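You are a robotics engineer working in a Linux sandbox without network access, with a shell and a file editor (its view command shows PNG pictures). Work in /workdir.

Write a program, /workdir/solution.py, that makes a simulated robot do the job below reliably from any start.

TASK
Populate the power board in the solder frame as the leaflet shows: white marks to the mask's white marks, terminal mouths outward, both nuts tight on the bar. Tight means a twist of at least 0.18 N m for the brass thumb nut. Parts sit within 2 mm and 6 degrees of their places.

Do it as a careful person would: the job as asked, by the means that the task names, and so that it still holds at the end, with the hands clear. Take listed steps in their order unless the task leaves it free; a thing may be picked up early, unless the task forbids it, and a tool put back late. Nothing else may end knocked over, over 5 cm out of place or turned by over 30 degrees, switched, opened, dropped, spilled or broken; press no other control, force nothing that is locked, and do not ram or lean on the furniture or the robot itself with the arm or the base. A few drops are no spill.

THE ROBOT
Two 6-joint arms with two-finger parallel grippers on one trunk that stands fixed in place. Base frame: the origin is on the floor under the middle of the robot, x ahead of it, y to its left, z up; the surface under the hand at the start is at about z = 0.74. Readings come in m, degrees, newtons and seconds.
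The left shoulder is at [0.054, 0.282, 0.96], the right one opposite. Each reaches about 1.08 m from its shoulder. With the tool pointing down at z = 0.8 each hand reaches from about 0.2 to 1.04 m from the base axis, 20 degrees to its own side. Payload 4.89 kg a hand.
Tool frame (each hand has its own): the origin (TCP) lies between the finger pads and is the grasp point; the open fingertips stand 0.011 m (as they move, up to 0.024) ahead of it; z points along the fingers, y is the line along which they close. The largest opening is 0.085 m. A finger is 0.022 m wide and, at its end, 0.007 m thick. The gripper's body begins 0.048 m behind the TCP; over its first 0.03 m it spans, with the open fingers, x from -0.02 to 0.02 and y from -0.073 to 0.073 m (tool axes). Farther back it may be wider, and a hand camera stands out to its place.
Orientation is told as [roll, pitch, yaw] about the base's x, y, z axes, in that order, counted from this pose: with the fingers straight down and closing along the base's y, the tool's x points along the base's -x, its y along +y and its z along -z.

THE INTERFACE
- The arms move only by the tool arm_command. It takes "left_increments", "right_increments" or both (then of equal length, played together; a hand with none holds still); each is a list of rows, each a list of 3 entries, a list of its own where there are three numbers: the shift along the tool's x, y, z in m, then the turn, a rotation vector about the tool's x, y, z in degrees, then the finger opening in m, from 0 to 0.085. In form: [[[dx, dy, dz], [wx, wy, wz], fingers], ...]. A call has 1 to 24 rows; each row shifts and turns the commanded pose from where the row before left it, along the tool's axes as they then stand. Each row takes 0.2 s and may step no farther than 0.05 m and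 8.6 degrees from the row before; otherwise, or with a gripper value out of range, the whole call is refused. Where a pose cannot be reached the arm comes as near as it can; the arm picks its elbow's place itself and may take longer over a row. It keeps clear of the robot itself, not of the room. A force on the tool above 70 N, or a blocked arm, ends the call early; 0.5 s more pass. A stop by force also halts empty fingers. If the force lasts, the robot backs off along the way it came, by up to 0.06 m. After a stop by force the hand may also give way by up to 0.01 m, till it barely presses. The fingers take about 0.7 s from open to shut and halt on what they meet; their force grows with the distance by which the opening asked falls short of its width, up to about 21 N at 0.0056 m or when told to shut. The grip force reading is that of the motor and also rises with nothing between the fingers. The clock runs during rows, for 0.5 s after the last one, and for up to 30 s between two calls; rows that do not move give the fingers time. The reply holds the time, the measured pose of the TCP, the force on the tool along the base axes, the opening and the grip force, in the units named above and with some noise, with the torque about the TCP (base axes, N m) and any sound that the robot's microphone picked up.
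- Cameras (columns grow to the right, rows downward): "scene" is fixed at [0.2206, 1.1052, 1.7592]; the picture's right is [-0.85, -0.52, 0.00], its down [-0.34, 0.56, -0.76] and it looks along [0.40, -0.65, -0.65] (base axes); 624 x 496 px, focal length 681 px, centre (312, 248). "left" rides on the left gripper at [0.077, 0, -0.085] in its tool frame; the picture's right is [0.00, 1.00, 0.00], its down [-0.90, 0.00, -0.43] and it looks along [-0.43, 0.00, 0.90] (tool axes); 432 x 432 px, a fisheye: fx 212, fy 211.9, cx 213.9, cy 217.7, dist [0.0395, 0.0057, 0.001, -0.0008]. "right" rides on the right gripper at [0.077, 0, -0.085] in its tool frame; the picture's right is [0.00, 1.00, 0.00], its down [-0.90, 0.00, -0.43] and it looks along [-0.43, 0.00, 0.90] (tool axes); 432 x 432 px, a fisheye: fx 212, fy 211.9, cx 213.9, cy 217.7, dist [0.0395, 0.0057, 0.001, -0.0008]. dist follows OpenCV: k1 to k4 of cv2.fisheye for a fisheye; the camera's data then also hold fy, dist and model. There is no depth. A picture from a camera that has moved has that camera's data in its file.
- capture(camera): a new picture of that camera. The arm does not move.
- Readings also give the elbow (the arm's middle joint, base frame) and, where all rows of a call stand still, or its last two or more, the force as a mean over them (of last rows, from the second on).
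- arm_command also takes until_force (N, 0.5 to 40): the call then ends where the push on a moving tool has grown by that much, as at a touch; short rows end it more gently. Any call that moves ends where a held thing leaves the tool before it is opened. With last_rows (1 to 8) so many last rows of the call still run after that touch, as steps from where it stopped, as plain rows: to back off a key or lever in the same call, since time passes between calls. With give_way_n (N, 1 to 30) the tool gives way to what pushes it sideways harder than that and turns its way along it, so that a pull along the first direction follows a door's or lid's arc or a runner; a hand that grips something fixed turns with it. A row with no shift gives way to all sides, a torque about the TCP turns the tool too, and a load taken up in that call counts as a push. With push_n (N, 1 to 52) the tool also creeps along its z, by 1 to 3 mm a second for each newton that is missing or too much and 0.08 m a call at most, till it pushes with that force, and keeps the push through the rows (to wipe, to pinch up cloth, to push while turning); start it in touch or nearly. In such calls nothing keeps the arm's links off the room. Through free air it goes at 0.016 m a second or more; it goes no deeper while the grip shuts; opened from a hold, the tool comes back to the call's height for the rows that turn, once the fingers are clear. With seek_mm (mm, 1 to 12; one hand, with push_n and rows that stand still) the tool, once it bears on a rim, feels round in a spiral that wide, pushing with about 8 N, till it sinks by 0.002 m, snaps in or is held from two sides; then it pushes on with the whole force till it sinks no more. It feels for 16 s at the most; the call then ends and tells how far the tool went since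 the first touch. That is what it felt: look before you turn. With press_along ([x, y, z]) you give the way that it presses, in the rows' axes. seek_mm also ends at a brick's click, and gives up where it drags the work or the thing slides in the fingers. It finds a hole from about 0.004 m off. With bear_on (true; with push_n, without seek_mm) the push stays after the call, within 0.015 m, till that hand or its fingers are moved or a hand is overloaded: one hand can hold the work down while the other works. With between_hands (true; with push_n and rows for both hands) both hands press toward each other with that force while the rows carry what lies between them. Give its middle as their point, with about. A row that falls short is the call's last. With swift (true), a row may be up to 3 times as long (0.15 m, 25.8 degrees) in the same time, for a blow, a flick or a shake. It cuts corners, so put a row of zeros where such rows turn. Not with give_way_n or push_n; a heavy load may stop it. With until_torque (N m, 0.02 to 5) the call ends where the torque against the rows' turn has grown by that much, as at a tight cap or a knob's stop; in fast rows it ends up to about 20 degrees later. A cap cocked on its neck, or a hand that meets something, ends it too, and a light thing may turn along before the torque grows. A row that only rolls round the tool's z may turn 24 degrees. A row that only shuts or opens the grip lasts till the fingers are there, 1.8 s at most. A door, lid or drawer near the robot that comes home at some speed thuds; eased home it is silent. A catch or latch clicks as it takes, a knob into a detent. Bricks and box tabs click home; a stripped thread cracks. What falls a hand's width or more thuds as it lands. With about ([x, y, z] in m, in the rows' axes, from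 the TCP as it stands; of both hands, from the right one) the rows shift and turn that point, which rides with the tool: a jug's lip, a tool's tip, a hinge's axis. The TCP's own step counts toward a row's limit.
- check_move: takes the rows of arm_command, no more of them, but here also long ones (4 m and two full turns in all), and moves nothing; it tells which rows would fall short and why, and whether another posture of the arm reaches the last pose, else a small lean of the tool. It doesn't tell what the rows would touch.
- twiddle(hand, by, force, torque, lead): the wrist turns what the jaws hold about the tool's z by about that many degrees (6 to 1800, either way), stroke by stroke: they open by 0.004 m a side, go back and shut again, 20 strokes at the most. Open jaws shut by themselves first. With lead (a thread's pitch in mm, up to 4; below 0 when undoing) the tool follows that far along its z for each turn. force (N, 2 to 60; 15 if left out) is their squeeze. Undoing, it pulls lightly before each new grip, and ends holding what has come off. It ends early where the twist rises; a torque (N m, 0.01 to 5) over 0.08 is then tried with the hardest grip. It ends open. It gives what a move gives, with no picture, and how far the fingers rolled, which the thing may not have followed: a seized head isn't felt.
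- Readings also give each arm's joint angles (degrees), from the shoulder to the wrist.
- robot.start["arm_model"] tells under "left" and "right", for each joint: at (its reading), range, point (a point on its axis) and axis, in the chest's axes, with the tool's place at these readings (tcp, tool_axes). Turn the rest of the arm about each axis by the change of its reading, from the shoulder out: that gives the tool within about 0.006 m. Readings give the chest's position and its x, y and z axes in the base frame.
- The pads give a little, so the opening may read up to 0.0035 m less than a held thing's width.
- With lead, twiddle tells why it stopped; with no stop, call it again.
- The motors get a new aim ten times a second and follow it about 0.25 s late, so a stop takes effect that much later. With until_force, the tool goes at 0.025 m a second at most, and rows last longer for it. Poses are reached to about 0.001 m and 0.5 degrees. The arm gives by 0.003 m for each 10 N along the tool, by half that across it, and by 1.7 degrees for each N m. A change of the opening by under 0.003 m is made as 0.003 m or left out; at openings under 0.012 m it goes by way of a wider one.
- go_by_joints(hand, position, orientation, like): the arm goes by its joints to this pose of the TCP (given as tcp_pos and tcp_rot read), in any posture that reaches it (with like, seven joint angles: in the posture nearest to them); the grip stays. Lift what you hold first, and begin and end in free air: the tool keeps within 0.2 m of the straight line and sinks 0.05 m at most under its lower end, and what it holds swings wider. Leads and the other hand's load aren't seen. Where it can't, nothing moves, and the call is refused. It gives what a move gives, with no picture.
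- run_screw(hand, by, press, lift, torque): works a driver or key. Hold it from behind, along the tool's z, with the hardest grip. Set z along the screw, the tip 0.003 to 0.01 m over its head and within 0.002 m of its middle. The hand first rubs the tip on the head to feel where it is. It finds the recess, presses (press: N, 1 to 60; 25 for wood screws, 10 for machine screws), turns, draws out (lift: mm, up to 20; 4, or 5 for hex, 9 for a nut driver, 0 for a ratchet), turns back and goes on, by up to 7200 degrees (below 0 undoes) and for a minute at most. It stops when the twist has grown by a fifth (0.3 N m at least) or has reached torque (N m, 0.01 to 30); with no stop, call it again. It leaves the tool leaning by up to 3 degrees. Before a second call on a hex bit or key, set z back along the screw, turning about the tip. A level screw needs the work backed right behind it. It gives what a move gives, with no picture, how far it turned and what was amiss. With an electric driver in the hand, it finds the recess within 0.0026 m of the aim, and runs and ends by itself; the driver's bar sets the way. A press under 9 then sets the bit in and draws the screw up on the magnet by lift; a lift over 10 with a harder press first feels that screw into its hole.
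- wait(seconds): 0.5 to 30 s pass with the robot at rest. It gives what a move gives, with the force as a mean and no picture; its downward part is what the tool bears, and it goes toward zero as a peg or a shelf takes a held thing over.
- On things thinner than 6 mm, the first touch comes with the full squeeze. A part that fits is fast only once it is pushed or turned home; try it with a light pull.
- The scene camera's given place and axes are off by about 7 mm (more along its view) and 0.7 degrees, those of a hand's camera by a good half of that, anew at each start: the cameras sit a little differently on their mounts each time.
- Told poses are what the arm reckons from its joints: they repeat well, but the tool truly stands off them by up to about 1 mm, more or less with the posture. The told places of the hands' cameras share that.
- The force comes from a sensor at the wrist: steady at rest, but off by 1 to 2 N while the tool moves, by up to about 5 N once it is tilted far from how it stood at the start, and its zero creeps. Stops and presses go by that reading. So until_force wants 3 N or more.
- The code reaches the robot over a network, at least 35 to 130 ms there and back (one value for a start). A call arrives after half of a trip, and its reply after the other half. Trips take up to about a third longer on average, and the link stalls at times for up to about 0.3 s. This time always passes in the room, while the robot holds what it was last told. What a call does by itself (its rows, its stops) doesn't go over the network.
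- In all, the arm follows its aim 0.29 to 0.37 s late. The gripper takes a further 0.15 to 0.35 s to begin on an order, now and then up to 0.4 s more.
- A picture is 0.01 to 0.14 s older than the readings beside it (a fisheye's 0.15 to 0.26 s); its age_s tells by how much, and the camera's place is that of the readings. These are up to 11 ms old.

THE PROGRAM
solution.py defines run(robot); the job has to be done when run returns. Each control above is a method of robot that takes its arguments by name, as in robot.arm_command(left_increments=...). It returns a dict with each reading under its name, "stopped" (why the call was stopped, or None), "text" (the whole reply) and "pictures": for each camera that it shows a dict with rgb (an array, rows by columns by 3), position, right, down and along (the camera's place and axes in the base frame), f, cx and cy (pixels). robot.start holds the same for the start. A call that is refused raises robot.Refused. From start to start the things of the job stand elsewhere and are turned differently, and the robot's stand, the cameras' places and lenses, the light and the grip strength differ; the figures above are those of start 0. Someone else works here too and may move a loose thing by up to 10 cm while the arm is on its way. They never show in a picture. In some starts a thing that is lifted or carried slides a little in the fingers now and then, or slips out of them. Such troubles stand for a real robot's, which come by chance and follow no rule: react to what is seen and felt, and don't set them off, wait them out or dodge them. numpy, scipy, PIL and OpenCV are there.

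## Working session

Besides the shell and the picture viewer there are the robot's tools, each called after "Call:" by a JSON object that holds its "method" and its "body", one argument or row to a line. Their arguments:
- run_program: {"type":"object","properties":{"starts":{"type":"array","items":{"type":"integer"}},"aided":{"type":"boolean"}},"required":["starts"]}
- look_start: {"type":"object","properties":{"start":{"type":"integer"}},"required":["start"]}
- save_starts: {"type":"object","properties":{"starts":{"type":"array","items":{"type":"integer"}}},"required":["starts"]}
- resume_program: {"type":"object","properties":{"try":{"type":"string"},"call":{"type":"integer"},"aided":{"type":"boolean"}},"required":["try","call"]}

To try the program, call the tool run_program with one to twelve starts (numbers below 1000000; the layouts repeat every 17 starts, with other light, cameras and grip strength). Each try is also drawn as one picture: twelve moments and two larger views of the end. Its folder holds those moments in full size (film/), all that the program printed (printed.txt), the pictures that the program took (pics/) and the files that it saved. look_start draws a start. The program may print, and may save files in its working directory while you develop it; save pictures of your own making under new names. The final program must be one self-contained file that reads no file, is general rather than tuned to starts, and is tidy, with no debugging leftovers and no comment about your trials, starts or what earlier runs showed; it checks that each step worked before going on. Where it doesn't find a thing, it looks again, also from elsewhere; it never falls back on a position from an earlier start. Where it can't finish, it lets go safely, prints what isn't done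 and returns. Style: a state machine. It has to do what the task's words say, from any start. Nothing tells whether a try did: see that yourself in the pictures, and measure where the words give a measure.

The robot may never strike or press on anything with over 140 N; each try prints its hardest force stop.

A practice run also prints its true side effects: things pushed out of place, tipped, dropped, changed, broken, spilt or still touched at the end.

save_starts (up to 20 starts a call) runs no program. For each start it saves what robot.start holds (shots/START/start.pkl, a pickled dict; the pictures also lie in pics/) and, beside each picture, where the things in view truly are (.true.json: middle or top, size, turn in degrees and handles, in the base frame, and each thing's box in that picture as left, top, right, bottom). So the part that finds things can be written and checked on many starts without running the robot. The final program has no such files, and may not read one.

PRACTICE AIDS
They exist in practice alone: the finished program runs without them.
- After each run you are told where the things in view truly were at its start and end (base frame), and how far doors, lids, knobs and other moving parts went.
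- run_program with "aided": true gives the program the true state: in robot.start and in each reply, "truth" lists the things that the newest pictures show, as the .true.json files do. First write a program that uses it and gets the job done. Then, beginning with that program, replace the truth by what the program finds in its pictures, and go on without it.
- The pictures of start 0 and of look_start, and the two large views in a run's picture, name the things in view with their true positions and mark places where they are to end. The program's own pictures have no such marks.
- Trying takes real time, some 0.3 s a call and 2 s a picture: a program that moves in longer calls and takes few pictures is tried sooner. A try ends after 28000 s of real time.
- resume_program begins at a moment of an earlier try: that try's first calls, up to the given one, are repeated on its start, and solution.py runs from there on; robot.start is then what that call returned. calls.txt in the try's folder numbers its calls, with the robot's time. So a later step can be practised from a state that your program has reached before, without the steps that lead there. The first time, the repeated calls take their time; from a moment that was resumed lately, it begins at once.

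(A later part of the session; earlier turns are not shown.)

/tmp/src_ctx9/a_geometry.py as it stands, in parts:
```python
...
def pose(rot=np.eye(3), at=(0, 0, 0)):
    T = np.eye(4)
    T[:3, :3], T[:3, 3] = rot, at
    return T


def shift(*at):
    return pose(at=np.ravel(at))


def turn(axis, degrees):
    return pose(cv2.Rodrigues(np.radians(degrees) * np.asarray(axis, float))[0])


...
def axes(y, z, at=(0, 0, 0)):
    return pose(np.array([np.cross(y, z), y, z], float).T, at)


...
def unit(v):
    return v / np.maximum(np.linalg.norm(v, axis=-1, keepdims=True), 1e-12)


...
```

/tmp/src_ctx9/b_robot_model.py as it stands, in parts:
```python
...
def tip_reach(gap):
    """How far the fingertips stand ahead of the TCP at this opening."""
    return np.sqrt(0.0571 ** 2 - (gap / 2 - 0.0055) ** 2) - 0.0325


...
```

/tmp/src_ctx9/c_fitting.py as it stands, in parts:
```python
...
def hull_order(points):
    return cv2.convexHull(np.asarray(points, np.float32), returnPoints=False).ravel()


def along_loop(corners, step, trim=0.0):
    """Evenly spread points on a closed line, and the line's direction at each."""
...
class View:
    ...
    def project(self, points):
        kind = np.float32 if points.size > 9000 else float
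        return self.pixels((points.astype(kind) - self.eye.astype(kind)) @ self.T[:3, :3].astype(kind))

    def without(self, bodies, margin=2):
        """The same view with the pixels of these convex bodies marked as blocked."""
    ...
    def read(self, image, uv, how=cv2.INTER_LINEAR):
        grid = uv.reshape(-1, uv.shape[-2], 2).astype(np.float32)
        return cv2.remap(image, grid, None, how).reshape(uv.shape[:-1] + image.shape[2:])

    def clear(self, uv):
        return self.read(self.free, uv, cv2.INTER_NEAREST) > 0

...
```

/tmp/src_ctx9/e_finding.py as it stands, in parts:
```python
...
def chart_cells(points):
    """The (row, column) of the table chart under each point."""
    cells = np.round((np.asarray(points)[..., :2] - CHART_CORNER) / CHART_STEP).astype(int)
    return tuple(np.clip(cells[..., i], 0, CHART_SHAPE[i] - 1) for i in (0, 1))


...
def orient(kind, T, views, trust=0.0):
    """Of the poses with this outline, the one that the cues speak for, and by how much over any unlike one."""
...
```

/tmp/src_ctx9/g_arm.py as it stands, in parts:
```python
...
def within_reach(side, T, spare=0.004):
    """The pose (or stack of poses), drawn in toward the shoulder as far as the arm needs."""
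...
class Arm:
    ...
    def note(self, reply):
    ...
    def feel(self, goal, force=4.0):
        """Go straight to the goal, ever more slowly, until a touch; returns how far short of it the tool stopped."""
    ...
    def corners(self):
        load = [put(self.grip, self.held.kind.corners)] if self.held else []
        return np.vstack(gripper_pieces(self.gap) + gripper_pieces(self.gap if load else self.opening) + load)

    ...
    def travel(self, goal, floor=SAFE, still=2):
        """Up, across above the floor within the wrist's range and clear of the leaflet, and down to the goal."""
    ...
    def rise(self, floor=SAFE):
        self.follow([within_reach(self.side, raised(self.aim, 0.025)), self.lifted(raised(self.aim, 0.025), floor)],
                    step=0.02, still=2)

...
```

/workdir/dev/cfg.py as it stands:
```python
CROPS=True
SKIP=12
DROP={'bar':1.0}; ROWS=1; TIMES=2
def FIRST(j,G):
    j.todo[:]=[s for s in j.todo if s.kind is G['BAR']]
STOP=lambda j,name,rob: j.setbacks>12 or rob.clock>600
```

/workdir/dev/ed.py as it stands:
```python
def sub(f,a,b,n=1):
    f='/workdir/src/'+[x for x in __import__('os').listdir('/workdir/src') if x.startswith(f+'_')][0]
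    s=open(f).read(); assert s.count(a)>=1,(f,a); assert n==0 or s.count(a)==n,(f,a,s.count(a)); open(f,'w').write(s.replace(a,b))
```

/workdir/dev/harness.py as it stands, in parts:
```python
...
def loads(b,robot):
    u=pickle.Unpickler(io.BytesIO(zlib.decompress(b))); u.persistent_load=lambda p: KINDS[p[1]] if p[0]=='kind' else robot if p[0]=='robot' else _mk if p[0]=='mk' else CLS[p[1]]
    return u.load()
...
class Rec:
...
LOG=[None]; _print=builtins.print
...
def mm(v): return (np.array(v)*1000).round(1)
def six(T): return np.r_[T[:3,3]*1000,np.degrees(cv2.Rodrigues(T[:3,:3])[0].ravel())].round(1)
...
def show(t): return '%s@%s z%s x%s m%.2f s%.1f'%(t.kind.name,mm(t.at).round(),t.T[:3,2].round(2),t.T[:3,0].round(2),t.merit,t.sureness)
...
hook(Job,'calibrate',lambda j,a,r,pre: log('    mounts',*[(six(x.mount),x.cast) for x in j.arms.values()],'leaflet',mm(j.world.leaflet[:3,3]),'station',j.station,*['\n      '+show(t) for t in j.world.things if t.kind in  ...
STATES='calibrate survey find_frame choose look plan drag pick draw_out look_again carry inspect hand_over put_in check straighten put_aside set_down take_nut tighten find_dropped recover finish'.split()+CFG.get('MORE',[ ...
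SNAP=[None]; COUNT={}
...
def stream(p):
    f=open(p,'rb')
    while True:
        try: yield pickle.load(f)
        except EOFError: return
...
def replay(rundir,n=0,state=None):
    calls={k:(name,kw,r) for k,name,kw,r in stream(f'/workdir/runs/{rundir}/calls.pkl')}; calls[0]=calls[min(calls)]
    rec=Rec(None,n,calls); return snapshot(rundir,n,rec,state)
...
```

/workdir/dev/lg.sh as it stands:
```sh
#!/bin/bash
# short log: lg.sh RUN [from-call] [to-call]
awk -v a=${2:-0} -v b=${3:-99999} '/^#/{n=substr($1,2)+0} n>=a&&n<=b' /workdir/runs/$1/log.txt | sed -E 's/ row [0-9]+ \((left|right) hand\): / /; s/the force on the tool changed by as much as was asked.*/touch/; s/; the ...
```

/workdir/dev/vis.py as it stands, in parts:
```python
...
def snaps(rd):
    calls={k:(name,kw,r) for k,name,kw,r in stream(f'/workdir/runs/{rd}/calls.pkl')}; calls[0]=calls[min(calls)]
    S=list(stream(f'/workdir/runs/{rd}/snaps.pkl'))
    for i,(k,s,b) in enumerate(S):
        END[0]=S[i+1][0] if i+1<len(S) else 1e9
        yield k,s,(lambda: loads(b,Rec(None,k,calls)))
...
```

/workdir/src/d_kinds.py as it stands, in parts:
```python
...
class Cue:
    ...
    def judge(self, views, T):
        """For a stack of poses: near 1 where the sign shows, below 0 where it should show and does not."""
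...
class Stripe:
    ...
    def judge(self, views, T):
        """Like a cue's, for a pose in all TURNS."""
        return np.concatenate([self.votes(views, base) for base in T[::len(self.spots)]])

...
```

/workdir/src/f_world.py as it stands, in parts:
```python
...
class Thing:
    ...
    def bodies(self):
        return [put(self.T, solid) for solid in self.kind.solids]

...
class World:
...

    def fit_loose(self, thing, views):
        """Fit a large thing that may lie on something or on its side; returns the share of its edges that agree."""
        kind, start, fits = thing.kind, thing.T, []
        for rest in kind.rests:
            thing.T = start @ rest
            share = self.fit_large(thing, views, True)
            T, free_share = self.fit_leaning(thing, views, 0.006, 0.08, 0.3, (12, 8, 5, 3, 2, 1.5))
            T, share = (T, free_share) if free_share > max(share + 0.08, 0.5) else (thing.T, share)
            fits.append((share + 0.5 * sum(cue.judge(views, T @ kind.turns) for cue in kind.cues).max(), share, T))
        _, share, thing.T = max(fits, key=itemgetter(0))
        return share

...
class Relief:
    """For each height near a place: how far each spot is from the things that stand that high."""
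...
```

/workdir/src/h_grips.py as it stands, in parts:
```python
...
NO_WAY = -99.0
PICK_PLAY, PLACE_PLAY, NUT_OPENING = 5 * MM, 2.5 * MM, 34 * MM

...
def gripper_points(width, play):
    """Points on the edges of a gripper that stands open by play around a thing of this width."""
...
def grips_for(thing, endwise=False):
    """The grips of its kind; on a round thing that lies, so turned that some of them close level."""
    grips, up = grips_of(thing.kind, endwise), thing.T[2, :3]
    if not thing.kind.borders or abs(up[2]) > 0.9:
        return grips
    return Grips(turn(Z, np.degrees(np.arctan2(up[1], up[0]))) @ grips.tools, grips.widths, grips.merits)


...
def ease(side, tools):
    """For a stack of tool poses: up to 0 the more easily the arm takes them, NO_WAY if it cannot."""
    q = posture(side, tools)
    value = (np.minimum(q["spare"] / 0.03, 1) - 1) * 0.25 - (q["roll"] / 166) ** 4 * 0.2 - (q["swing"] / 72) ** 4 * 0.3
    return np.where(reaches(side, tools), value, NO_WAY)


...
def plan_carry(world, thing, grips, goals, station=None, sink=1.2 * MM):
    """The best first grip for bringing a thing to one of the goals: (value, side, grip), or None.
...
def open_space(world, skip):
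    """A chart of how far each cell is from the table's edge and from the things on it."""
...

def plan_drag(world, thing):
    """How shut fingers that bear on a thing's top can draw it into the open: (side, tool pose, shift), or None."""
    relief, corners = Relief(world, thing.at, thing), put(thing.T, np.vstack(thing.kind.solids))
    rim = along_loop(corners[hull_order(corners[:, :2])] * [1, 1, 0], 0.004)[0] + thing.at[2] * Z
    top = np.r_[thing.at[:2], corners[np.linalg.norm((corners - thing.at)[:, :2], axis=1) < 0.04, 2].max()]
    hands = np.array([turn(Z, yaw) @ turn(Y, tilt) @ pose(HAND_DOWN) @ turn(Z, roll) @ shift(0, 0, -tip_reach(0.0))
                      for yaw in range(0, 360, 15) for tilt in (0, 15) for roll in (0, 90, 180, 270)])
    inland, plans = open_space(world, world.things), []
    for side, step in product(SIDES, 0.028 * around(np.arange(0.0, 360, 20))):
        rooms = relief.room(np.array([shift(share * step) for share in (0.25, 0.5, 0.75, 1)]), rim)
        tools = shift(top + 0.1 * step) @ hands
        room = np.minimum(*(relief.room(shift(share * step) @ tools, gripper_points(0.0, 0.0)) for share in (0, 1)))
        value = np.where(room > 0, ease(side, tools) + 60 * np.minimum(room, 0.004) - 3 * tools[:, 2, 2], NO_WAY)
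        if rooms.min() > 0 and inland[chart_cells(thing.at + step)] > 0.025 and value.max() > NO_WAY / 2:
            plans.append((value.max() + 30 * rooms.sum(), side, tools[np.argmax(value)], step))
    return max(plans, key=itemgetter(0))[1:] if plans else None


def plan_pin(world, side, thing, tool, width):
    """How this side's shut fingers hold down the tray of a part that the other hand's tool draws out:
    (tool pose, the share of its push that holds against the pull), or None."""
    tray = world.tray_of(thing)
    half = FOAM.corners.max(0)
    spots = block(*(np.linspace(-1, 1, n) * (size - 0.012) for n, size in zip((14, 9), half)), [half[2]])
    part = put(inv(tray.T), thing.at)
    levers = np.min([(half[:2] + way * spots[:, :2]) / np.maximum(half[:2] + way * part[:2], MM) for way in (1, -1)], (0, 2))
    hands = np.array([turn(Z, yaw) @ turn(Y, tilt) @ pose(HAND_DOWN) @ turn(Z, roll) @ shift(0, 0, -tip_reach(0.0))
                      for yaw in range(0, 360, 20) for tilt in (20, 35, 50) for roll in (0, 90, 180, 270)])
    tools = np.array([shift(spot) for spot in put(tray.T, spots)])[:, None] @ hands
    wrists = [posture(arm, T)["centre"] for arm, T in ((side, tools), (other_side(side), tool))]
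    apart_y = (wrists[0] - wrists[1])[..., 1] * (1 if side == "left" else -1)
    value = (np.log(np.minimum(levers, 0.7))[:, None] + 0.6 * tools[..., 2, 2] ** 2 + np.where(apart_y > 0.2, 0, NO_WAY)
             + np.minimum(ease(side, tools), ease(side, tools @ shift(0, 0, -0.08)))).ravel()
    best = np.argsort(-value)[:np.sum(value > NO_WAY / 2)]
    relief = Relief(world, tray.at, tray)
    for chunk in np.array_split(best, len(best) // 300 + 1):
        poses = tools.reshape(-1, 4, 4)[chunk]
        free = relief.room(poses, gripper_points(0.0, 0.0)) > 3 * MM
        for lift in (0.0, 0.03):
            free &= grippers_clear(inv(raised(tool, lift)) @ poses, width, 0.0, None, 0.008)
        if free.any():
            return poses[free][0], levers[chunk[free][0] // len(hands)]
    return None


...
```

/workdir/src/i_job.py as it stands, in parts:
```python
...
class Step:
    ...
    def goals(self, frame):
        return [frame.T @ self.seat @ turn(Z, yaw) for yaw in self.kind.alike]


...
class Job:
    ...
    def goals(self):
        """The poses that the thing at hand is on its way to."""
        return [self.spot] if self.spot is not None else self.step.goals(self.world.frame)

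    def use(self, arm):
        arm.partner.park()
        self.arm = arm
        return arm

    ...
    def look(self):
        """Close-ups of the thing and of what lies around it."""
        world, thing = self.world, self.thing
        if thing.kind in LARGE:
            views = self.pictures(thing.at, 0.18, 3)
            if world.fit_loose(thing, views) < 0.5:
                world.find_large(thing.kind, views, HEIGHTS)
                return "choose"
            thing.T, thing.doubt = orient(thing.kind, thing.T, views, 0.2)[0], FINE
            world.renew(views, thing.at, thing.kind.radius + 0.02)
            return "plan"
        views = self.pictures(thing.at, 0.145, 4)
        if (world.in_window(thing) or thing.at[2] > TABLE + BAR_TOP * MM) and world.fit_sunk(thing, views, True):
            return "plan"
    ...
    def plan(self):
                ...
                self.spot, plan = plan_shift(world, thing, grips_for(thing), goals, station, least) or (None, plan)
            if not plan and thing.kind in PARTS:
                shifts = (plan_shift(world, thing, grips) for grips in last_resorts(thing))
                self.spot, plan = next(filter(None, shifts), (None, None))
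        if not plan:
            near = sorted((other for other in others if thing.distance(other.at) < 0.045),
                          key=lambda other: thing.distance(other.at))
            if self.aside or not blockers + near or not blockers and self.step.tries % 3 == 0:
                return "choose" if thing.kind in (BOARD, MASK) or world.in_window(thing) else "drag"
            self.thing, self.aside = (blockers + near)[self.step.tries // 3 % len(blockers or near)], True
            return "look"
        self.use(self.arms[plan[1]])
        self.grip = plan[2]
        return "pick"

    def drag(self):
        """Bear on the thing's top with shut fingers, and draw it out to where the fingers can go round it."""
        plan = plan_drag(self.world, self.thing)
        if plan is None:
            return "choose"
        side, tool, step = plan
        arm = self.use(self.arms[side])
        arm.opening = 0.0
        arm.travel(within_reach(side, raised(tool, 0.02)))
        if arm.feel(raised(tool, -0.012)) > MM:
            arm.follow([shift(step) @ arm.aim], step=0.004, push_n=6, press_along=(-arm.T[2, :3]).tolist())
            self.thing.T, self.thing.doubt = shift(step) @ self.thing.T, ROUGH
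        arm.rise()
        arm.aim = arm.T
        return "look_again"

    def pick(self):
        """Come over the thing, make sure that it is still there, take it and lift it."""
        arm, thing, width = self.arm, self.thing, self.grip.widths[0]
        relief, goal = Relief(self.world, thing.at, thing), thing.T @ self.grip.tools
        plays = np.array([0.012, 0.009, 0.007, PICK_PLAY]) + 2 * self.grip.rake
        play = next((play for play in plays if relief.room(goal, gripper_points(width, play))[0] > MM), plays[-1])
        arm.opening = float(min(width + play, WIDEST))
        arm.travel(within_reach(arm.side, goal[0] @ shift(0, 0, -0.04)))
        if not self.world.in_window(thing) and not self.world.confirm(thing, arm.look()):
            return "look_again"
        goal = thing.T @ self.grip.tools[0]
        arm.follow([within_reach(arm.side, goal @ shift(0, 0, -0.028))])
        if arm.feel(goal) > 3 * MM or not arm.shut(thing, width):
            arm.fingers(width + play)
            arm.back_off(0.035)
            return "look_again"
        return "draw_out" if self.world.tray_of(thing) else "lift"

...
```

```bash
cd /workdir && cat > /tmp/e1.py <<'EOF'
exec(open('/workdir/dev/ed.py').read())
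sub('e','''def nudged(T, x):''','''def trace_bar(views, centre):
    """Rough poses of the bar near a point, however it leans: along the line through what is blue in all views."""
    points = np.stack(np.indices((120, 120, 22)), -1).reshape(120, -1, 3) * 0.003 + [*(centre[:2] - 0.18), TABLE]
    votes = 0
    for view in views:
        uv = view.project(points)
        votes = votes + view.clear(uv) * np.where(view.read(view.map(BAR.colour), uv) > -0.3, 1, -3)
    cloud = points[votes >= 3]
    if len(cloud) < 200:
        return []
    pairs = np.random.default_rng(0).choice(cloud, (150, 2))
    cloud = max((cloud[np.linalg.norm(np.cross(cloud - a, unit(b - a)), axis=1) < 0.01]
                 for a, b in pairs if np.linalg.norm(b - a) > 0.03), key=len, default=cloud)
    middle = cloud.mean(0)
    along = np.linalg.svd(cloud - middle, full_matrices=False)[2][0]
    ends, across = np.percentile((cloud - middle) @ along, (0.5, 99.5)), unit(np.cross(Z, along))
    T = axes(across, np.cross(along, across), middle)
    return [T @ shift(x, 0, 0) @ turn(X, roll) for x in ends + BAR.corners[:, 0].max() * np.array([1, -1])
            for roll in (0, 45)]


def nudged(T, x):''')
EOF
python3 /tmp/e1.py
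cat > /tmp/t10.py <<'EOF'
exec(open('/workdir/dev/harness.py').read()); LOG[0]=io.StringIO()
import glob,re,sys
for rd in sys.argv[1:]:
    calls=None; done=0
    for k,s,b in stream(f'/workdir/runs/{rd}/snaps.pkl'):
        if s not in('look','find_dropped'): continue
        try: j=loads(b,None)
        except Exception as e: break
        if j.thing.kind is not BAR: continue
        if done>=4: break
        done+=1
        if calls is None: calls={k_:(name,kw,r) for k_,name,kw,r in stream(f'/workdir/runs/{rd}/calls.pkl')}
        views=[]
        for a in j.arms.values(): a.held=None
        for n in range(k+1,k+10):
            if len(views)<3 and n in calls and calls[n][0]=='capture':
                side=calls[n][1]['camera']; a=j.arms[side]; a.robot=Rec(None,n-1,{0:calls[min(calls)],n:calls[n]}); a.note(calls[n-1][2]); a.partner.T=a.partner.rest
                views.append(a.look()); last=n
        if len(views)<3: continue
        t=j.thing; t0=time.time()
        vs=[v.without([b for x in j.world.all(TRANSFORMER) for b in x.bodies()]) for v in views]
        Ts=trace_bar(vs,t.at); dt=time.time()-t0; res=[]
        for T in Ts:
            t.T=T; sh=j.world.fit_loose(t,views); P,lead=orient(BAR,t.T,views,0.2)
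            res.append('%.2f %s t%.0f l%.1f'%(sh,mm(P[:3,3]).round(),np.degrees(np.arccos(P[2,2])),lead))
        tr=[x for x in (calls[last][2].get('truth') or []) if 'down bar' in x['name']]
        _print(rd,k,s,'%.1fs %.1fs'%(dt,time.time()-t0),tr and (mm(tr[0]['centre']).round(),tr[0]['tilt'],),[mm(T[:3,3]).round() for T in Ts[::2]],Ts and Ts[0][:3,0].round(2),'\n     ',res)
EOF
python3 /tmp/t10.py 038_start4{0,2} 038_start36 034_start{9,12} 2>&1
```

```text
038_start40 51 look 0.4s 2.3s (array([710., 150., 747.]), 0) [array([708., 164., 751.]), array([708., 148., 751.])] [-0.  1.  0.] 
      ['0.95 [709. 150. 750.] t5 l1.3', '0.89 [709. 161. 750.] t5 l0.3', '0.90 [709. 149. 750.] t0 l1.3', '0.95 [709. 150. 750.] t5 l1.3']
038_start40 66 find_dropped 0.3s 2.2s (array([821., 172., 759.]), 23) [array([823., 133., 761.]), array([821., 169., 761.])] [ 0.07 -1.    0.  ] 
      ['0.84 [822. 140. 763.] t24 l0.4', '0.86 [822. 147. 763.] t24 l0.4', '0.94 [820. 171. 763.] t24 l0.4', '0.76 [819. 171. 762.] t45 l0.7']
038_start40 73 look 0.2s 2.2s (array([821., 172., 759.]), 23) [array([821., 172., 763.]), array([821., 170., 763.])] [ 0.07 -1.   -0.  ] 
      ['0.98 [821. 171. 762.] t23 l1.3', '0.98 [821. 171. 762.] t23 l0.9', '0.98 [821. 171. 762.] t23 l1.3', '0.98 [821. 171. 762.] t23 l0.9']
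038_start40 81 look 0.1s 2.2s (array([821., 172., 759.]), 23) [array([820., 170., 763.]), array([820., 172., 763.])] [ 0.07 -1.    0.  ] 
      ['0.85 [821. 171. 762.] t21 l1.3', '0.88 [820. 171. 762.] t25 l0.9', '0.85 [821. 171. 762.] t21 l1.3', '0.88 [820. 171. 762.] t25 l0.9']
038_start42 51 look 0.3s 2.2s (array([704.,  52., 747.]), 0) [array([703.,  53., 749.]), array([703.,  51., 749.])] [ 0.16  0.99 -0.  ] 
      ['0.90 [703.  51. 748.] t0 l1.3', '0.88 [703.  51. 748.] t2 l1.3', '0.90 [703.  51. 748.] t0 l1.3', '0.88 [703.  51. 748.] t2 l1.3']
038_start42 64 find_dropped 0.1s 2.2s (array([703.,  51., 747.]), 0) [array([703.,  53., 752.]), array([703.,  50., 752.])] [ 0.16  0.99 -0.02] 
      ['0.93 [703.  51. 750.] t0 l1.6', '0.64 [702.  51. 753.] t45 l0.1', '0.93 [703.  51. 750.] t0 l1.6', '0.64 [702.  51. 753.] t45 l0.1']
038_start42 71 look 0.3s 2.5s (array([703.,  51., 747.]), 0) [array([702.,  49., 750.]), array([702.,  50., 750.])] [0.16 0.99 0.01] 
      ['0.91 [703.  51. 750.] t0 l1.3', '0.62 [702.  51. 753.] t45 l0.1', '0.91 [703.  51. 750.] t0 l1.3', '0.62 [702.  51. 753.] t45 l0.1']
038_start42 86 find_dropped 0.4s 2.8s (array([738.,  51., 747.]), 0) [array([738.,  51., 752.]), array([738.,  50., 752.])] [ 0.08  1.   -0.01] 
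      ['0.88 [738.  51. 750.] t0 l0.7', '0.91 [737.  51. 754.] t44 l0.1', '0.88 [738.  51. 750.] t0 l0.7', '0.91 [737.  51. 754.] t44 l0.1']
038_start36 51 look 0.2s 2.6s (array([739., 117., 747.]), 0) [array([741., 120., 749.]), array([741., 116., 749.])] [0.   1.   0.01] 
      ['0.92 [740. 116. 749.] t0 l1.3', '0.93 [740. 116. 749.] t3 l1.3', '0.92 [740. 116. 749.] t0 l1.3', '0.93 [740. 116. 749.] t3 l1.3']
038_start36 66 find_dropped 0.2s 2.2s (array([768., 120., 747.]), 0) [array([770., 121., 752.]), array([769., 117., 752.])] [0.17 0.98 0.01] 
      ['0.86 [769. 120. 749.] t0 l0.6', '0.79 [771. 119. 752.] t45 l0.2', '0.86 [769. 120. 749.] t0 l0.6', '0.78 [771. 119. 752.] t45 l0.2']
038_start36 73 look 0.1s 2.1s (array([768., 120., 747.]), 0) [array([772., 130., 752.]), array([770., 120., 752.])] [ 0.18  0.98 -0.01] 
      ['0.71 [771. 130. 749.] t0 l0.4', '0.75 [769. 119. 749.] t2 l0.6', '0.76 [769. 119. 749.] t0 l1.1', '0.76 [769. 119. 749.] t2 l0.6']
038_start36 102 look 0.1s 2.1s (array([768., 120., 747.]), 0) [array([770., 127., 749.]), array([768., 120., 749.])] [ 0.18  0.98 -0.  ] 
      ['0.76 [769. 119. 749.] t0 l1.1', '0.76 [769. 119. 749.] t1 l1.1', '0.76 [769. 119. 749.] t0 l1.1', '0.76 [769. 119. 749.] t1 l1.1']
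034_start9 685 look 0.1s 2.1s (array([712., 123., 747.]), 0) [array([710.,  76., 754.]), array([712., 124., 754.])] [-0.05 -1.   -0.  ] 
      ['0.59 [712.  82. 755.] t97 l0.5', '0.65 [710.  77. 752.] t46 l0.4', '0.76 [712. 124. 750.] t1 l0.5', '0.76 [712. 125. 752.] t46 l0.5']
034_start12 639 look 0.1s 2.1s (array([715., 120., 747.]), 0) [array([717.,  85., 749.]), array([714., 119., 750.])] [ 0.08 -1.   -0.02] 
      ['0.63 [717.  96. 752.] t97 l0.5', '0.82 [717.  87. 751.] t45 l0.5', '0.80 [715. 120. 749.] t0 l0.5', '0.88 [714. 121. 751.] t45 l0.5']
```

```bash
cd /workdir && cat > /tmp/e1.py <<'EOF'
exec(open('/workdir/dev/ed.py').read())
import re
s=open('/workdir/src/h_grips.py').read()
a=s.index('def plan_drag'); b=s.index('def plan_pin')
s=s[:a]+'''def fists(yaw_step, tilts):
    """Poses of a shut gripper whose fingertips are at the origin."""
    return np.array([turn(Z, yaw) @ turn(Y, tilt) @ pose(HAND_DOWN) @ turn(Z, roll) @ shift(0, 0, -tip_reach(0.0))
                     for yaw in range(0, 360, yaw_step) for tilt in tilts for roll in (0, 90, 180, 270)])


def plan_shove(world, thing):
    """How shut fingers can push a thing toward the open: (side, tool pose beside it, their shift), or None."""
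    relief, corners = Relief(world, thing.at, thing), put(thing.T, np.vstack(thing.kind.solids))
    rim, way = along_loop(corners[hull_order(corners[:, :2])] * [1, 1, 0], 0.006, 2 * MM)
    rim, inward = rim + (thing.at[2] - 3 * MM) * Z, np.cross(way, Z)
    inward *= np.sign(np.sum(inward * (thing.at - rim), 1))[:, None]
    marks = np.array([shift(point) for point in rim + 3 * MM * inward])

    def rooms(step):
        return relief.room(shift(step) @ marks, np.zeros((1, 3))).astype(float)

    inland, hands, points = open_space(world, world.things), fists(15, (0, 15, 30)), gripper_points(0.0, 0.0)[::2]
    gains = [rooms(SHOVE * push).mean() - rooms(0 * push).mean() if inland[chart_cells(thing.at + SHOVE * push)] > 0.03
             and min(rooms(share * SHOVE * push).min() for share in (0.3, 0.6, 1)) > 0 else 0 for push in inward]
    for k in np.argsort(gains)[::-1][:np.sum(np.array(gains) > 0)]:
        step, start = (SHOVE + 0.006) * inward[k], rim[k] - 0.017 * inward[k]
        tools = np.concatenate([shift(start + aside * MM * way[k]) @ hands for aside in (0, 6, -6)])
        tools = tools[abs(inward[k] @ tools[:, :3, :2]).max(1) > 0.97]
        before, after = Relief(world, start), Relief(world, start, thing)
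        room = np.min([before.room(tools, points)] + [after.room(shift(share * step) @ tools, points)
                                                      for share in (0.5, 1)], 0)
        values = [np.where(room > 0, np.minimum(ease(side, tools), ease(side, shift(step) @ tools))
                           + 100 * np.minimum(room, 0.004) - tools[:, 2, 2], NO_WAY) for side in SIDES]
        if np.max(values) > NO_WAY / 2:
            side, best = divmod(np.argmax(values), len(tools))
            return SIDES[side], tools[best], step
    return None


'''+s[b:]
s=s.replace('''    hands = np.array([turn(Z, yaw) @ turn(Y, tilt) @ pose(HAND_DOWN) @ turn(Z, roll) @ shift(0, 0, -tip_reach(0.0))
                      for yaw in range(0, 360, 20) for tilt in (20, 35, 50) for roll in (0, 90, 180, 270)])
    tools = np.array([shift(spot)''','''    hands = fists(20, (20, 35, 50))
    tools = np.array([shift(spot)''')
s=s.replace("PICK_PLAY, PLACE_PLAY, NUT_OPENING = 5 * MM, 2.5 * MM, 34 * MM","PICK_PLAY, PLACE_PLAY, NUT_OPENING, SHOVE = 5 * MM, 2.5 * MM, 34 * MM, 40 * MM")
open('/workdir/src/h_grips.py','w').write(s)
s=open('/workdir/src/i_job.py').read()
a=s.index('    def drag(self)'); b=s.index('    def pick(self)')
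s=s[:a]+'''    def shove(self):
        """With shut fingers, push the thing out to where the fingers can go round it."""
        plan = plan_shove(self.world, self.thing)
        if plan is None:
            return "choose"
        side, tool, step = plan
        arm = self.use(self.arms[side])
        arm.opening = 0.0
        arm.travel(within_reach(side, tool @ shift(0, 0, -0.035)))
        if arm.feel(tool) < 3 * MM:
            arm.feel(shift(step) @ tool, 6.0)
            self.thing.T, self.thing.doubt = shift(0.8 * (arm.T - tool)[:3, 3]) @ self.thing.T, ROUGH
        arm.aim = arm.T
        arm.rise()
        return "look_again"

'''+s[b:]
s=s.replace('else "drag"','else "shove"')
s=s.replace("if world.fit_loose(thing, views) < 0.5:","if world.fit_loose(thing, views, thing.kind is BAR) < 0.5:")
open('/workdir/src/i_job.py','w').write(s)
sub('f','''    def fit_loose(self, thing, views):
        """Fit a large thing that may lie on something or on its side; returns the share of its edges that agree."""
        kind, start, fits = thing.kind, thing.T, []
        for rest in kind.rests:
''','''    def fit_loose(self, thing, views, trace=False):
        """Fit a large thing that may lie on something or on its side; returns the share of its edges that agree."""
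        kind, starts, fits = thing.kind, [thing.T], []
        if trace:
            blue = [body for other in self.all(TRANSFORMER) for body in other.bodies()]
            starts += trace_bar([view.without(blue) for view in views], thing.at)
        for start, rest in product(starts, kind.rests):
''')
sub('f','''            fits.append((share + 0.5 * sum(cue.judge(views, T @ kind.turns) for cue in kind.cues).max(), share, T))
''','''            signs = sum(cue.judge(views, T @ kind.turns) for cue in kind.cues).max()
            fits.append((share + 0.5 * signs + 0.1 * (start is starts[0]), share, T))
''')
EOF
python3 /tmp/e1.py; sed -i 's/plan drag pick/plan shove pick/' dev/harness.py; sed -i 's/j.world.fit_loose(t,views)/j.world.fit_loose(t,views,True)/; s/,re.findall[^)]*)[^)]*)[^)]*)[^)]*)//' /tmp/t6.py; tail -2 /tmp/t6.py; grep -n "drag\|DRAG" dev/*.py dev/*.sh src/*
```

```text
        tr=[x for x in (calls[last][2].get('truth') or []) if 'down bar' in x['name']]
        _print(rd,k,'%.2f'%share,mm(T[:3,3]).round(),'tilt %.0f'%np.degrees(np.arccos(T[2,2])),'lead %.2f'%lead, tr and (mm(tr[0]['centre']).round(),tr[0]['tilt'],))
```

```bash
cd /workdir && (python3 /tmp/t6.py 038_start4{0,2} 038_start3{6,8} > /tmp/o1 2>&1 &  python3 /tmp/t6.py 034_start{9,12,13,14,15,16} 035_start{18,23,25,27} 037_start36 023_start{8,10,11} > /tmp/o2 2>&1; wait; cat /tmp/o1 /tmp/o2)
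cat > /tmp/t9.py <<'EOF'
exec(open('/workdir/dev/harness.py').read()); LOG[0]=io.StringIO()
for rd,k in (('038_start36',79),('038_start38',79)):
    j=replay(rd,k,'plan'); t=j.thing; w=j.world; _print(rd,show(t),show(w.frame))
    w.things=[x for x in w.things if x.kind in LARGE]
    for i in range(3):
        t0=time.time(); p=plan_carry(w,t,grips_for(t),j.goals()); _print('  carry',p and p[:2],'%.1fs'%(time.time()-t0))
        if p: break
        t0=time.time(); p=plan_shove(w,t); _print('  shove',p and (p[0],six(p[1]),mm(p[2]),mm(put(inv(t.T),p[1][:3,3]))),'%.1fs'%(time.time()-t0))
        if not p: break
        t.T=shift(p[2]*.85)@t.T
EOF
python3 /tmp/t9.py
```

```text
038_start40 51 0.90 [709. 149. 750.] tilt 0 lead 1.32 (array([710., 150., 747.]), 0)
038_start40 73 0.98 [821. 171. 762.] tilt 23 lead 1.30 (array([821., 172., 759.]), 23)
038_start40 81 0.88 [820. 171. 762.] tilt 25 lead 0.91 (array([821., 172., 759.]), 23)
038_start40 90 0.91 [820. 171. 762.] tilt 24 lead 1.31 (array([821., 172., 759.]), 23)
038_start40 99 0.97 [820. 171. 762.] tilt 25 lead 0.91 (array([821., 172., 759.]), 23)
038_start42 51 0.90 [703.  51. 748.] tilt 0 lead 1.31 (array([704.,  52., 747.]), 0)
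038_start42 71 0.92 [703.  51. 750.] tilt 0 lead 1.33 (array([703.,  51., 747.]), 0)
038_start42 93 0.92 [738.  51. 750.] tilt 0 lead 1.23 (array([738.,  51., 747.]), 0)
038_start42 104 0.83 [723.  52. 748.] tilt 90 lead 0.54 (array([725.,  52., 748.]), 90)
038_start42 110 0.88 [722.  52. 748.] tilt 90 lead 1.02 (array([725.,  52., 748.]), 90)
038_start36 51 0.92 [740. 116. 749.] tilt 0 lead 1.29 (array([739., 117., 747.]), 0)
038_start36 73 0.76 [769. 119. 749.] tilt 0 lead 1.07 (array([768., 120., 747.]), 0)
038_start36 102 0.76 [769. 119. 749.] tilt 0 lead 1.10 (array([768., 120., 747.]), 0)
038_start36 113 0.86 [769. 120. 750.] tilt 7 lead 0.73 (array([768., 120., 747.]), 0)
038_start36 141 0.77 [769. 119. 750.] tilt 0 lead 1.02 (array([768., 120., 747.]), 0)
038_start38 51 0.87 [768. 177. 749.] tilt 0 lead 1.29 (array([767., 177., 747.]), 0)
038_start38 73 0.80 [789. 170. 749.] tilt 0 lead 1.26 (array([789., 170., 747.]), 0)
038_start38 87 0.89 [789. 170. 749.] tilt 0 lead 1.21 (array([789., 170., 747.]), 0)
038_start38 98 0.73 [789. 170. 749.] tilt 0 lead 1.22 (array([789., 170., 747.]), 0)
038_start38 105 0.90 [789. 170. 749.] tilt 0 lead 1.23 (array([789., 170., 747.]), 0)
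034_start9 685 0.77 [712. 124. 750.] tilt 0 lead 0.54 (array([712., 123., 747.]), 0)
034_start12 639 0.81 [715. 121. 749.] tilt 0 lead 0.50 (array([715., 120., 747.]), 0)
034_start13 612 0.99 [736.  -6. 749.] tilt 0 lead 0.58 (array([736.,  -6., 747.]), 0)
034_start14 671 0.85 [710. 100. 749.] tilt 0 lead 0.61 (array([710., 100., 747.]), 0)
034_start15 852 0.98 [733.  57. 750.] tilt 0 lead 0.58 (array([733.,  58., 747.]), 0)
034_start16 644 0.99 [690. -29. 748.] tilt 0 lead 0.67 (array([690., -29., 747.]), 0)
035_start18 903 0.94 [714. 143. 752.] tilt 20 lead 0.53 (array([714., 143., 747.]), 0)
035_start18 929 0.74 [799. 166. 783.] tilt 0 lead 0.74 (array([799., 166., 780.]), 0)
035_start18 935 0.91 [799. 166. 783.] tilt 0 lead 0.69 (array([799., 166., 780.]), 0)
035_start23 1040 0.73 [711. 149. 749.] tilt 0 lead 0.55 (array([710., 150., 747.]), 0)
035_start25 1141 0.94 [704.  51. 750.] tilt 0 lead 0.54 (array([704.,  52., 747.]), 0)
035_start27 1143 0.81 [782.  62. 749.] tilt 0 lead 0.58 (array([782.,  63., 747.]), 0)
037_start36 51 0.90 [740. 116. 749.] tilt 0 lead 0.90 (array([739., 117., 747.]), 0)
037_start36 73 0.86 [752. 121. 748.] tilt 90 lead 0.50 (array([753., 122., 748.]), 90)
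037_start36 86 0.83 [755. 121. 748.] tilt 90 lead 0.62 (array([756., 121., 748.]), 90)
037_start36 99 0.83 [758. 120. 748.] tilt 90 lead 0.56 (array([759., 120., 748.]), 90)
037_start36 121 0.82 [770. 124. 748.] tilt 90 lead 0.64 (array([771., 124., 748.]), 90)
023_start8 650 0.81 [704.  53. 748.] tilt 0 lead 0.51 (array([704.,  52., 747.]), 0)
023_start10 680 0.91 [782.  64. 748.] tilt 0 lead 0.58 (array([782.,  63., 747.]), 0)
023_start11 827 0.85 [710. 150. 749.] tilt 0 lead 0.60 (array([710., 150., 747.]), 0)
038_start36 bar@[769. 119. 749.] z[-0.  0.  1.] x[ 0.17  0.98 -0.  ] m1.00 s0.0 frame@[871. 119. 740.] z[0. 0. 1.] x[-0.18 -0.98  0.  ] m1.00 s0.0
  carry None 0.9s
  shove ('right', array([767.4, -28.7, 767.4,  22.2, 168.8,  45.2]), array([-45.3,   8. ,  -0. ]), array([-146.2,  -24. ,   17.8])) 16.7s
  carry (np.float64(2.531179123395825), 'left') 0.4s
038_start38 bar@[789. 170. 749.] z[0. 0. 1.] x[ 0.02  1.   -0.  ] m1.00 s0.0 frame@[895. 150. 740.] z[0. 0. 1.] x[-0.01 -1.    0.  ] m1.00 s0.0
  carry None 0.5s
  shove None 0.3s
```

```bash
cd /workdir && cat > /tmp/e1.py <<'EOF'
exec(open('/workdir/dev/ed.py').read())
sub('h','''    marks = np.array([shift(point) for point in rim + 3 * MM * inward])

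    def rooms(step):
        return relief.room(shift(step) @ marks, np.zeros((1, 3))).astype(float)

    inland, hands, points = open_space(world, world.things), fists(15, (0, 15, 30)), gripper_points(0.0, 0.0)[::2]
    gains = [rooms(SHOVE * push).mean() - rooms(0 * push).mean() if inland[chart_cells(thing.at + SHOVE * push)] > 0.03
             and min(rooms(share * SHOVE * push).min() for share in (0.3, 0.6, 1)) > 0 else 0 for push in inward]
    for k in np.argsort(gains)[::-1][:np.sum(np.array(gains) > 0)]:
''','''    inland, hands, points = open_space(world, world.things), fists(15, (0, 15, 30)), gripper_points(0.0, 0.0)[::2]

    def rooms(margin, step):
        return relief.room(np.array([shift(point) for point in rim - margin * inward + step]), np.zeros((1, 3)))

    gains = np.array([rooms(0.009, step).mean(dtype=float) - rooms(0.009, 0.0).mean(dtype=float)
                      if behind > 0.003 and inland[chart_cells(thing.at + step)] > 0.03
                      and min(rooms(-0.003, share * step).min() for share in (0.3, 0.6, 1)) > 0 else 0
                      for step, behind in zip(SHOVE * inward, rooms(0.017, 0.0))])
    for k in np.argsort(-gains)[:np.sum(gains > 0)]:
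''')
sub('f','''    def fit_loose(self, thing, views, trace=False):
        """Fit a large thing that may lie on something or on its side; returns the share of its edges that agree."""
        kind, starts, fits = thing.kind, [thing.T], []
        if trace:
''','''    def fit_loose(self, thing, views, fallen=False):
        """Fit a large thing that may lie on something or on its side, a fallen bar also askew; returns the share of
        its edges that agree."""
        kind, starts, fits = thing.kind, [thing.T], []
        if fallen and kind is BAR:
''')
sub('f','0.006, 0.08, 0.3, (12,','0.006, 0.08, 0.3 if fallen else 0.003, (12,')
sub('i','fit_loose(thing, views, thing.kind is BAR)','fit_loose(thing, views, self.step.tries > 1)')
EOF
python3 /tmp/e1.py; python3 /tmp/t9.py
```

```text
038_start36 bar@[769. 119. 749.] z[-0.  0.  1.] x[ 0.17  0.98 -0.  ] m1.00 s0.0 frame@[871. 119. 740.] z[0. 0. 1.] x[-0.18 -0.98  0.  ] m1.00 s0.0
  carry None 0.7s
  shove ('right', array([ 769.5,  -29.2,  769.8,    0. , -178.5,  -23.5]), array([-45.3,   8. ,  -0. ]), array([-146.3,  -26.1,   20.3])) 0.8s
  carry (np.float64(2.531179123395825), 'left') 0.4s
038_start38 bar@[789. 170. 749.] z[0. 0. 1.] x[ 0.02  1.   -0.  ] m1.00 s0.0 frame@[895. 150. 740.] z[0. 0. 1.] x[-0.01 -1.    0.  ] m1.00 s0.0
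  carry None 0.4s
  shove ('left', array([ 817.3,  317.4,  767.2,    0. , -173.9,   46.6]), array([-46.,   1.,  -0.]), array([148.2, -24.7,  18.1])) 0.9s
  carry (np.float64(2.539352545939362), 'left') 0.5s
```

```bash
cd /workdir && cat > dev/cfg.py <<'EOF'
CROPS=True
SKIP=12
RESUME=('038_start36',79,'plan')
def TWEAK(j,G): j.step.tries=3
STOP=lambda j,name,rob: j.setbacks>12 or rob.clock>450
EOF
```

```text
(no output)
```

Call:
{"method": "resume_program", "body": {
  "try": "038_start36",
  "call": 79,
  "aided": true
}}

```text
start 36: the program ran to its end; ended at 450 s after 108 calls; force stops 0; side effects: none; picture: runs/039_start36/film.png
truly, at the start (base frame, m): solder frame middle [0.87, 0.119, 0.769], turned -100.0 degrees; blue transformer middle [0.648, 0.249, 0.756], turned 162.0 degrees; large black capacitor middle [0.614, 0.321, 0.753], turned 115.0 degrees; large black capacitor middle [0.609, -0.155, 0.753], turned 120.0 degrees; upright copper choke middle [0.64, 0.07, 0.757], turned 54.0 degrees; red film capacitor middle [0.746, -0.053, 0.746], turned 78.0 degrees; red film capacitor middle [0.705, 0.053, 0.746], turned 106.0 degrees; purple capacitor middle [0.763, -0.302, 0.749], turned -119.0 degrees; purple capacitor middle [0.724, 0.259, 0.749], turned -63.0 degrees; black relay middle [0.78, 0.506, 0.753], turned 90.0 degrees; black relay middle [0.702, -0.383, 0.753], turned 170.0 degrees; grey terminal block middle [0.68, 0.518, 0.747], turned -23.0 degrees; grey terminal block middle [0.802, -0.209, 0.747], turned -80.0 degrees; bare power board middle [0.9, 0.469, 0.757], turned 93.0 degrees; brown placement mask middle [0.975, -0.286, 0.757], turned 117.0 degrees; blue hold-down bar middle [0.739, 0.117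, 0.747], turned -91.0 degrees
truly, at the end (base frame, m): solder frame middle [0.87, 0.119, 0.769], turned -100.0 degrees; blue transformer middle [0.648, 0.249, 0.756], turned 162.0 degrees; large black capacitor middle [0.614, 0.321, 0.753], turned 115.0 degrees; large black capacitor middle [0.609, -0.155, 0.753], turned 120.0 degrees; upright copper choke middle [0.64, 0.07, 0.757], turned 54.0 degrees; red film capacitor middle [0.791, -0.058, 0.746], turned -11.0 degrees; red film capacitor middle [0.709, 0.113, 0.746], turned 16.0 degrees; purple capacitor middle [0.763, -0.302, 0.749], turned -119.0 degrees; purple capacitor middle [0.724, 0.259, 0.749], turned -63.0 degrees; black relay middle [0.78, 0.506, 0.753], turned 90.0 degrees; black relay middle [0.702, -0.383, 0.753], turned 170.0 degrees; grey terminal block middle [0.68, 0.518, 0.747], turned -23.0 degrees; grey terminal block middle [0.802, -0.209, 0.747], turned -80.0 degrees; bare power board middle [0.9, 0.469, 0.757], turned 93.0 degrees; brown placement mask middle [0.975, -0.286, 0.757], turned 117.0 degrees; blue hold-down bar middle [0.757, 0.041, 0.747], turned -99.0 degrees
left ['bar'] setbacks 1 {'put_aside': 3, 'look_again': 2} real 227 cpu 53
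```

```bash
cd /workdir && sh dev/lg.sh 039_start36 | cut -c1-170 | grep -v 'identify\|fit_l' | head -90
```

```text
#79 t192 SHOVE bar
#79 t192 LOOK bar
#85 t204 LOOK film (aside)
 plan left tilt 2 w [27.] merit [1.42] spot [710. 110. 746.4]
#93 t223 PICK film (aside)
 confirm True [0.3 0. -0.]
 feel short -0.5
 shut True gap 27.2 width 27.0 F [0.1 -0.2 0.1]
 fit_grip left 1 share 0.91 move [0.2 -0. 0.1] [0. -0. -0.] gap 27.2
#100 t241 PUT_ASIDE film (aside)
 fit_grip left 1 share 0.99 move [0.2 -0. 0.1] [0. -0. -0.] gap 27.2
 feel short 1.9 3.0
#106 t253 LOOK bar
#112 t266 LOOK film (aside)
 plan left tilt 0 w [27.] merit [1.42] spot [700. 20. 746.1]
#120 t283 PICK film (aside)
 confirm True [0.5 -0.1 -0.]
 feel short 0.4
 shut True gap 26.8 width 27.0 F [0.1 -0.4 0.3]
 fit_grip left 1 share 1.00 move [0.3 -0.1 0.3] [-0.1 5.3 0.2] gap 26.8
#127 t298 PUT_ASIDE film (aside)
 fit_grip left 1 share 1.00 move [-0. -0. -0.] [-0. 0. -0.] gap 26.8
 feel short 3.0 3.0
#133 t308 LOOK bar
#139 t323 SHOVE bar
 feel short -0.4
 feel short -0.0 6.0
#144 t346 LOOK bar
#150 t358 LOOK film (aside)
 plan left tilt 0 w [27.] merit [1.42] spot [790. -60. 746.]
#158 t376 PICK film (aside)
 confirm True [0.2 -0.2 0.]
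 feel short -0.3
 shut True gap 26.8 width 27.0 F [0. -0.4 0.4]
 fit_grip left 1 share 0.97 move [0.2 -0. 0.1] [0. -0. -0.] gap 26.8
#165 t391 PUT_ASIDE film (aside)
 fit_grip left 1 share 1.00 move [0.2 -0. 0.1] [0. -0. -0.] gap 26.8
 feel short 2.1 3.0
#171 t404 LOOK bar
#177 t416 SHOVE bar
 feel short -0.7
 feel short 0.7 6.0
#181 t436 LOOK bar
STOP stop rule
```

```bash
cd /workdir && sed -i "s/038_start36/038_start38/" dev/cfg.py
```

```text
(no output)
```

Call:
{"method": "resume_program", "body": {
  "try": "038_start38",
  "call": 79,
  "aided": true
}}

```text
start 38: the program ran to its end; ended at 261 s after 26 calls; force stops 0; side effects: none; picture: runs/040_start38/film.png
truly, at the start (base frame, m): solder frame middle [0.895, 0.15, 0.769], turned -90.0 degrees; blue transformer middle [1.045, 0.265, 0.756], turned 60.0 degrees; large black capacitor middle [1.021, 0.341, 0.752], turned 162.0 degrees; large black capacitor middle [0.678, -0.159, 0.753], turned 24.0 degrees; upright copper choke middle [0.854, -0.178, 0.757], turned -78.0 degrees; red film capacitor middle [0.857, -0.064, 0.746], turned -127.0 degrees; red film capacitor middle [0.654, 0.375, 0.746], turned -160.0 degrees; purple capacitor middle [1.03, -0.005, 0.749], turned -6.0 degrees; purple capacitor middle [0.678, 0.097, 0.749], turned -52.0 degrees; black relay middle [0.698, 0.287, 0.753], turned 91.0 degrees; black relay middle [0.797, -0.224, 0.76], turned 158.0 degrees; grey terminal block middle [0.662, 0.441, 0.747], turned 17.0 degrees; grey terminal block middle [0.659, -0.071, 0.747], turned -41.0 degrees; bare power board middle [0.969, 0.483, 0.757], turned -74.0 degrees; brown placement mask middle [0.994, -0.165, 0.757], turned -118.0 degrees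; blue hold-down bar middle [0.767, 0.177, 0.747], turned -90.0 degrees
truly, at the end (base frame, m): solder frame middle [0.895, 0.15, 0.769], turned -90.0 degrees; blue transformer middle [1.045, 0.265, 0.756], turned 60.0 degrees; large black capacitor middle [1.021, 0.341, 0.752], turned 162.0 degrees; large black capacitor middle [0.678, -0.159, 0.753], turned 24.0 degrees; upright copper choke middle [0.854, -0.178, 0.757], turned -78.0 degrees; red film capacitor middle [0.857, -0.064, 0.746], turned -127.0 degrees; red film capacitor middle [0.654, 0.375, 0.746], turned -160.0 degrees; purple capacitor middle [1.03, -0.005, 0.749], turned -6.0 degrees; purple capacitor middle [0.678, 0.097, 0.749], turned -52.0 degrees; black relay middle [0.698, 0.287, 0.753], turned 91.0 degrees; black relay middle [0.797, -0.224, 0.76], turned 158.0 degrees; grey terminal block middle [0.662, 0.441, 0.747], turned 17.0 degrees; grey terminal block middle [0.659, -0.071, 0.747], turned -41.0 degrees; bare power board middle [0.969, 0.483, 0.757], turned -74.0 degrees; brown placement mask middle [0.994, -0.165, 0.757], turned -118.0 degrees; blue hold-down bar middle [0.851, 0.15, 0.78], turned -90.0 degrees
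left [] setbacks 1 {'look_again': 1} real 63 cpu 20
```

```bash
cd /workdir && sh dev/lg.sh 040_start38 | cut -c1-170 | grep -v 'identify\|fit_l' | head -90
```

```text
#79 t186 SHOVE bar
 feel short -0.3
 feel short 0.5 6.0
#83 t202 LOOK bar
 plan left tilt 0 w [16.] merit [1.28] spot None
#89 t217 PICK bar
 confirm True [-0.3 0.2 0.3]
 feel short 0.3
 shut True gap 16.0 width 16.0 F [0.2 0.3 0.5]
 fit_grip left 1 share 0.95 move [-0. 0. 0.1] [-0. -0.1 0.2] gap 16.0
#97 t248 PUT_IN bar
 fit_grip left 1 share 0.96 move [0. -0. 0.] [0. 0.3 0.] gap 16.0
 feel short 1.6
 seat True off [0.5 -0.2 0.1] F [0. -0.5 1.] tilt 0
#103 t257 CHECK bar
 sits 1 1.9mm 0.7deg [0.7 -0. -0.] [0.3 -1.1 1.3] s9.00
#104 t257 FINISH bar
```

```bash
cd /workdir && rm -rf /tmp/src_ctx11 && cp -r src /tmp/src_ctx11 && cat > dev/cfg.py <<'EOF'
CROPS=True
SKIP=8
DROP={'bar':1.0}; ROWS=1; TIMES=1
STOP=lambda j,name,rob: j.setbacks>8 or rob.clock>3000
EOF
df -h /workdir | tail -1; du -sh runs
```

```text
/dev/vda        252G  7.6G   74G  10% /
5.7G	runs
```

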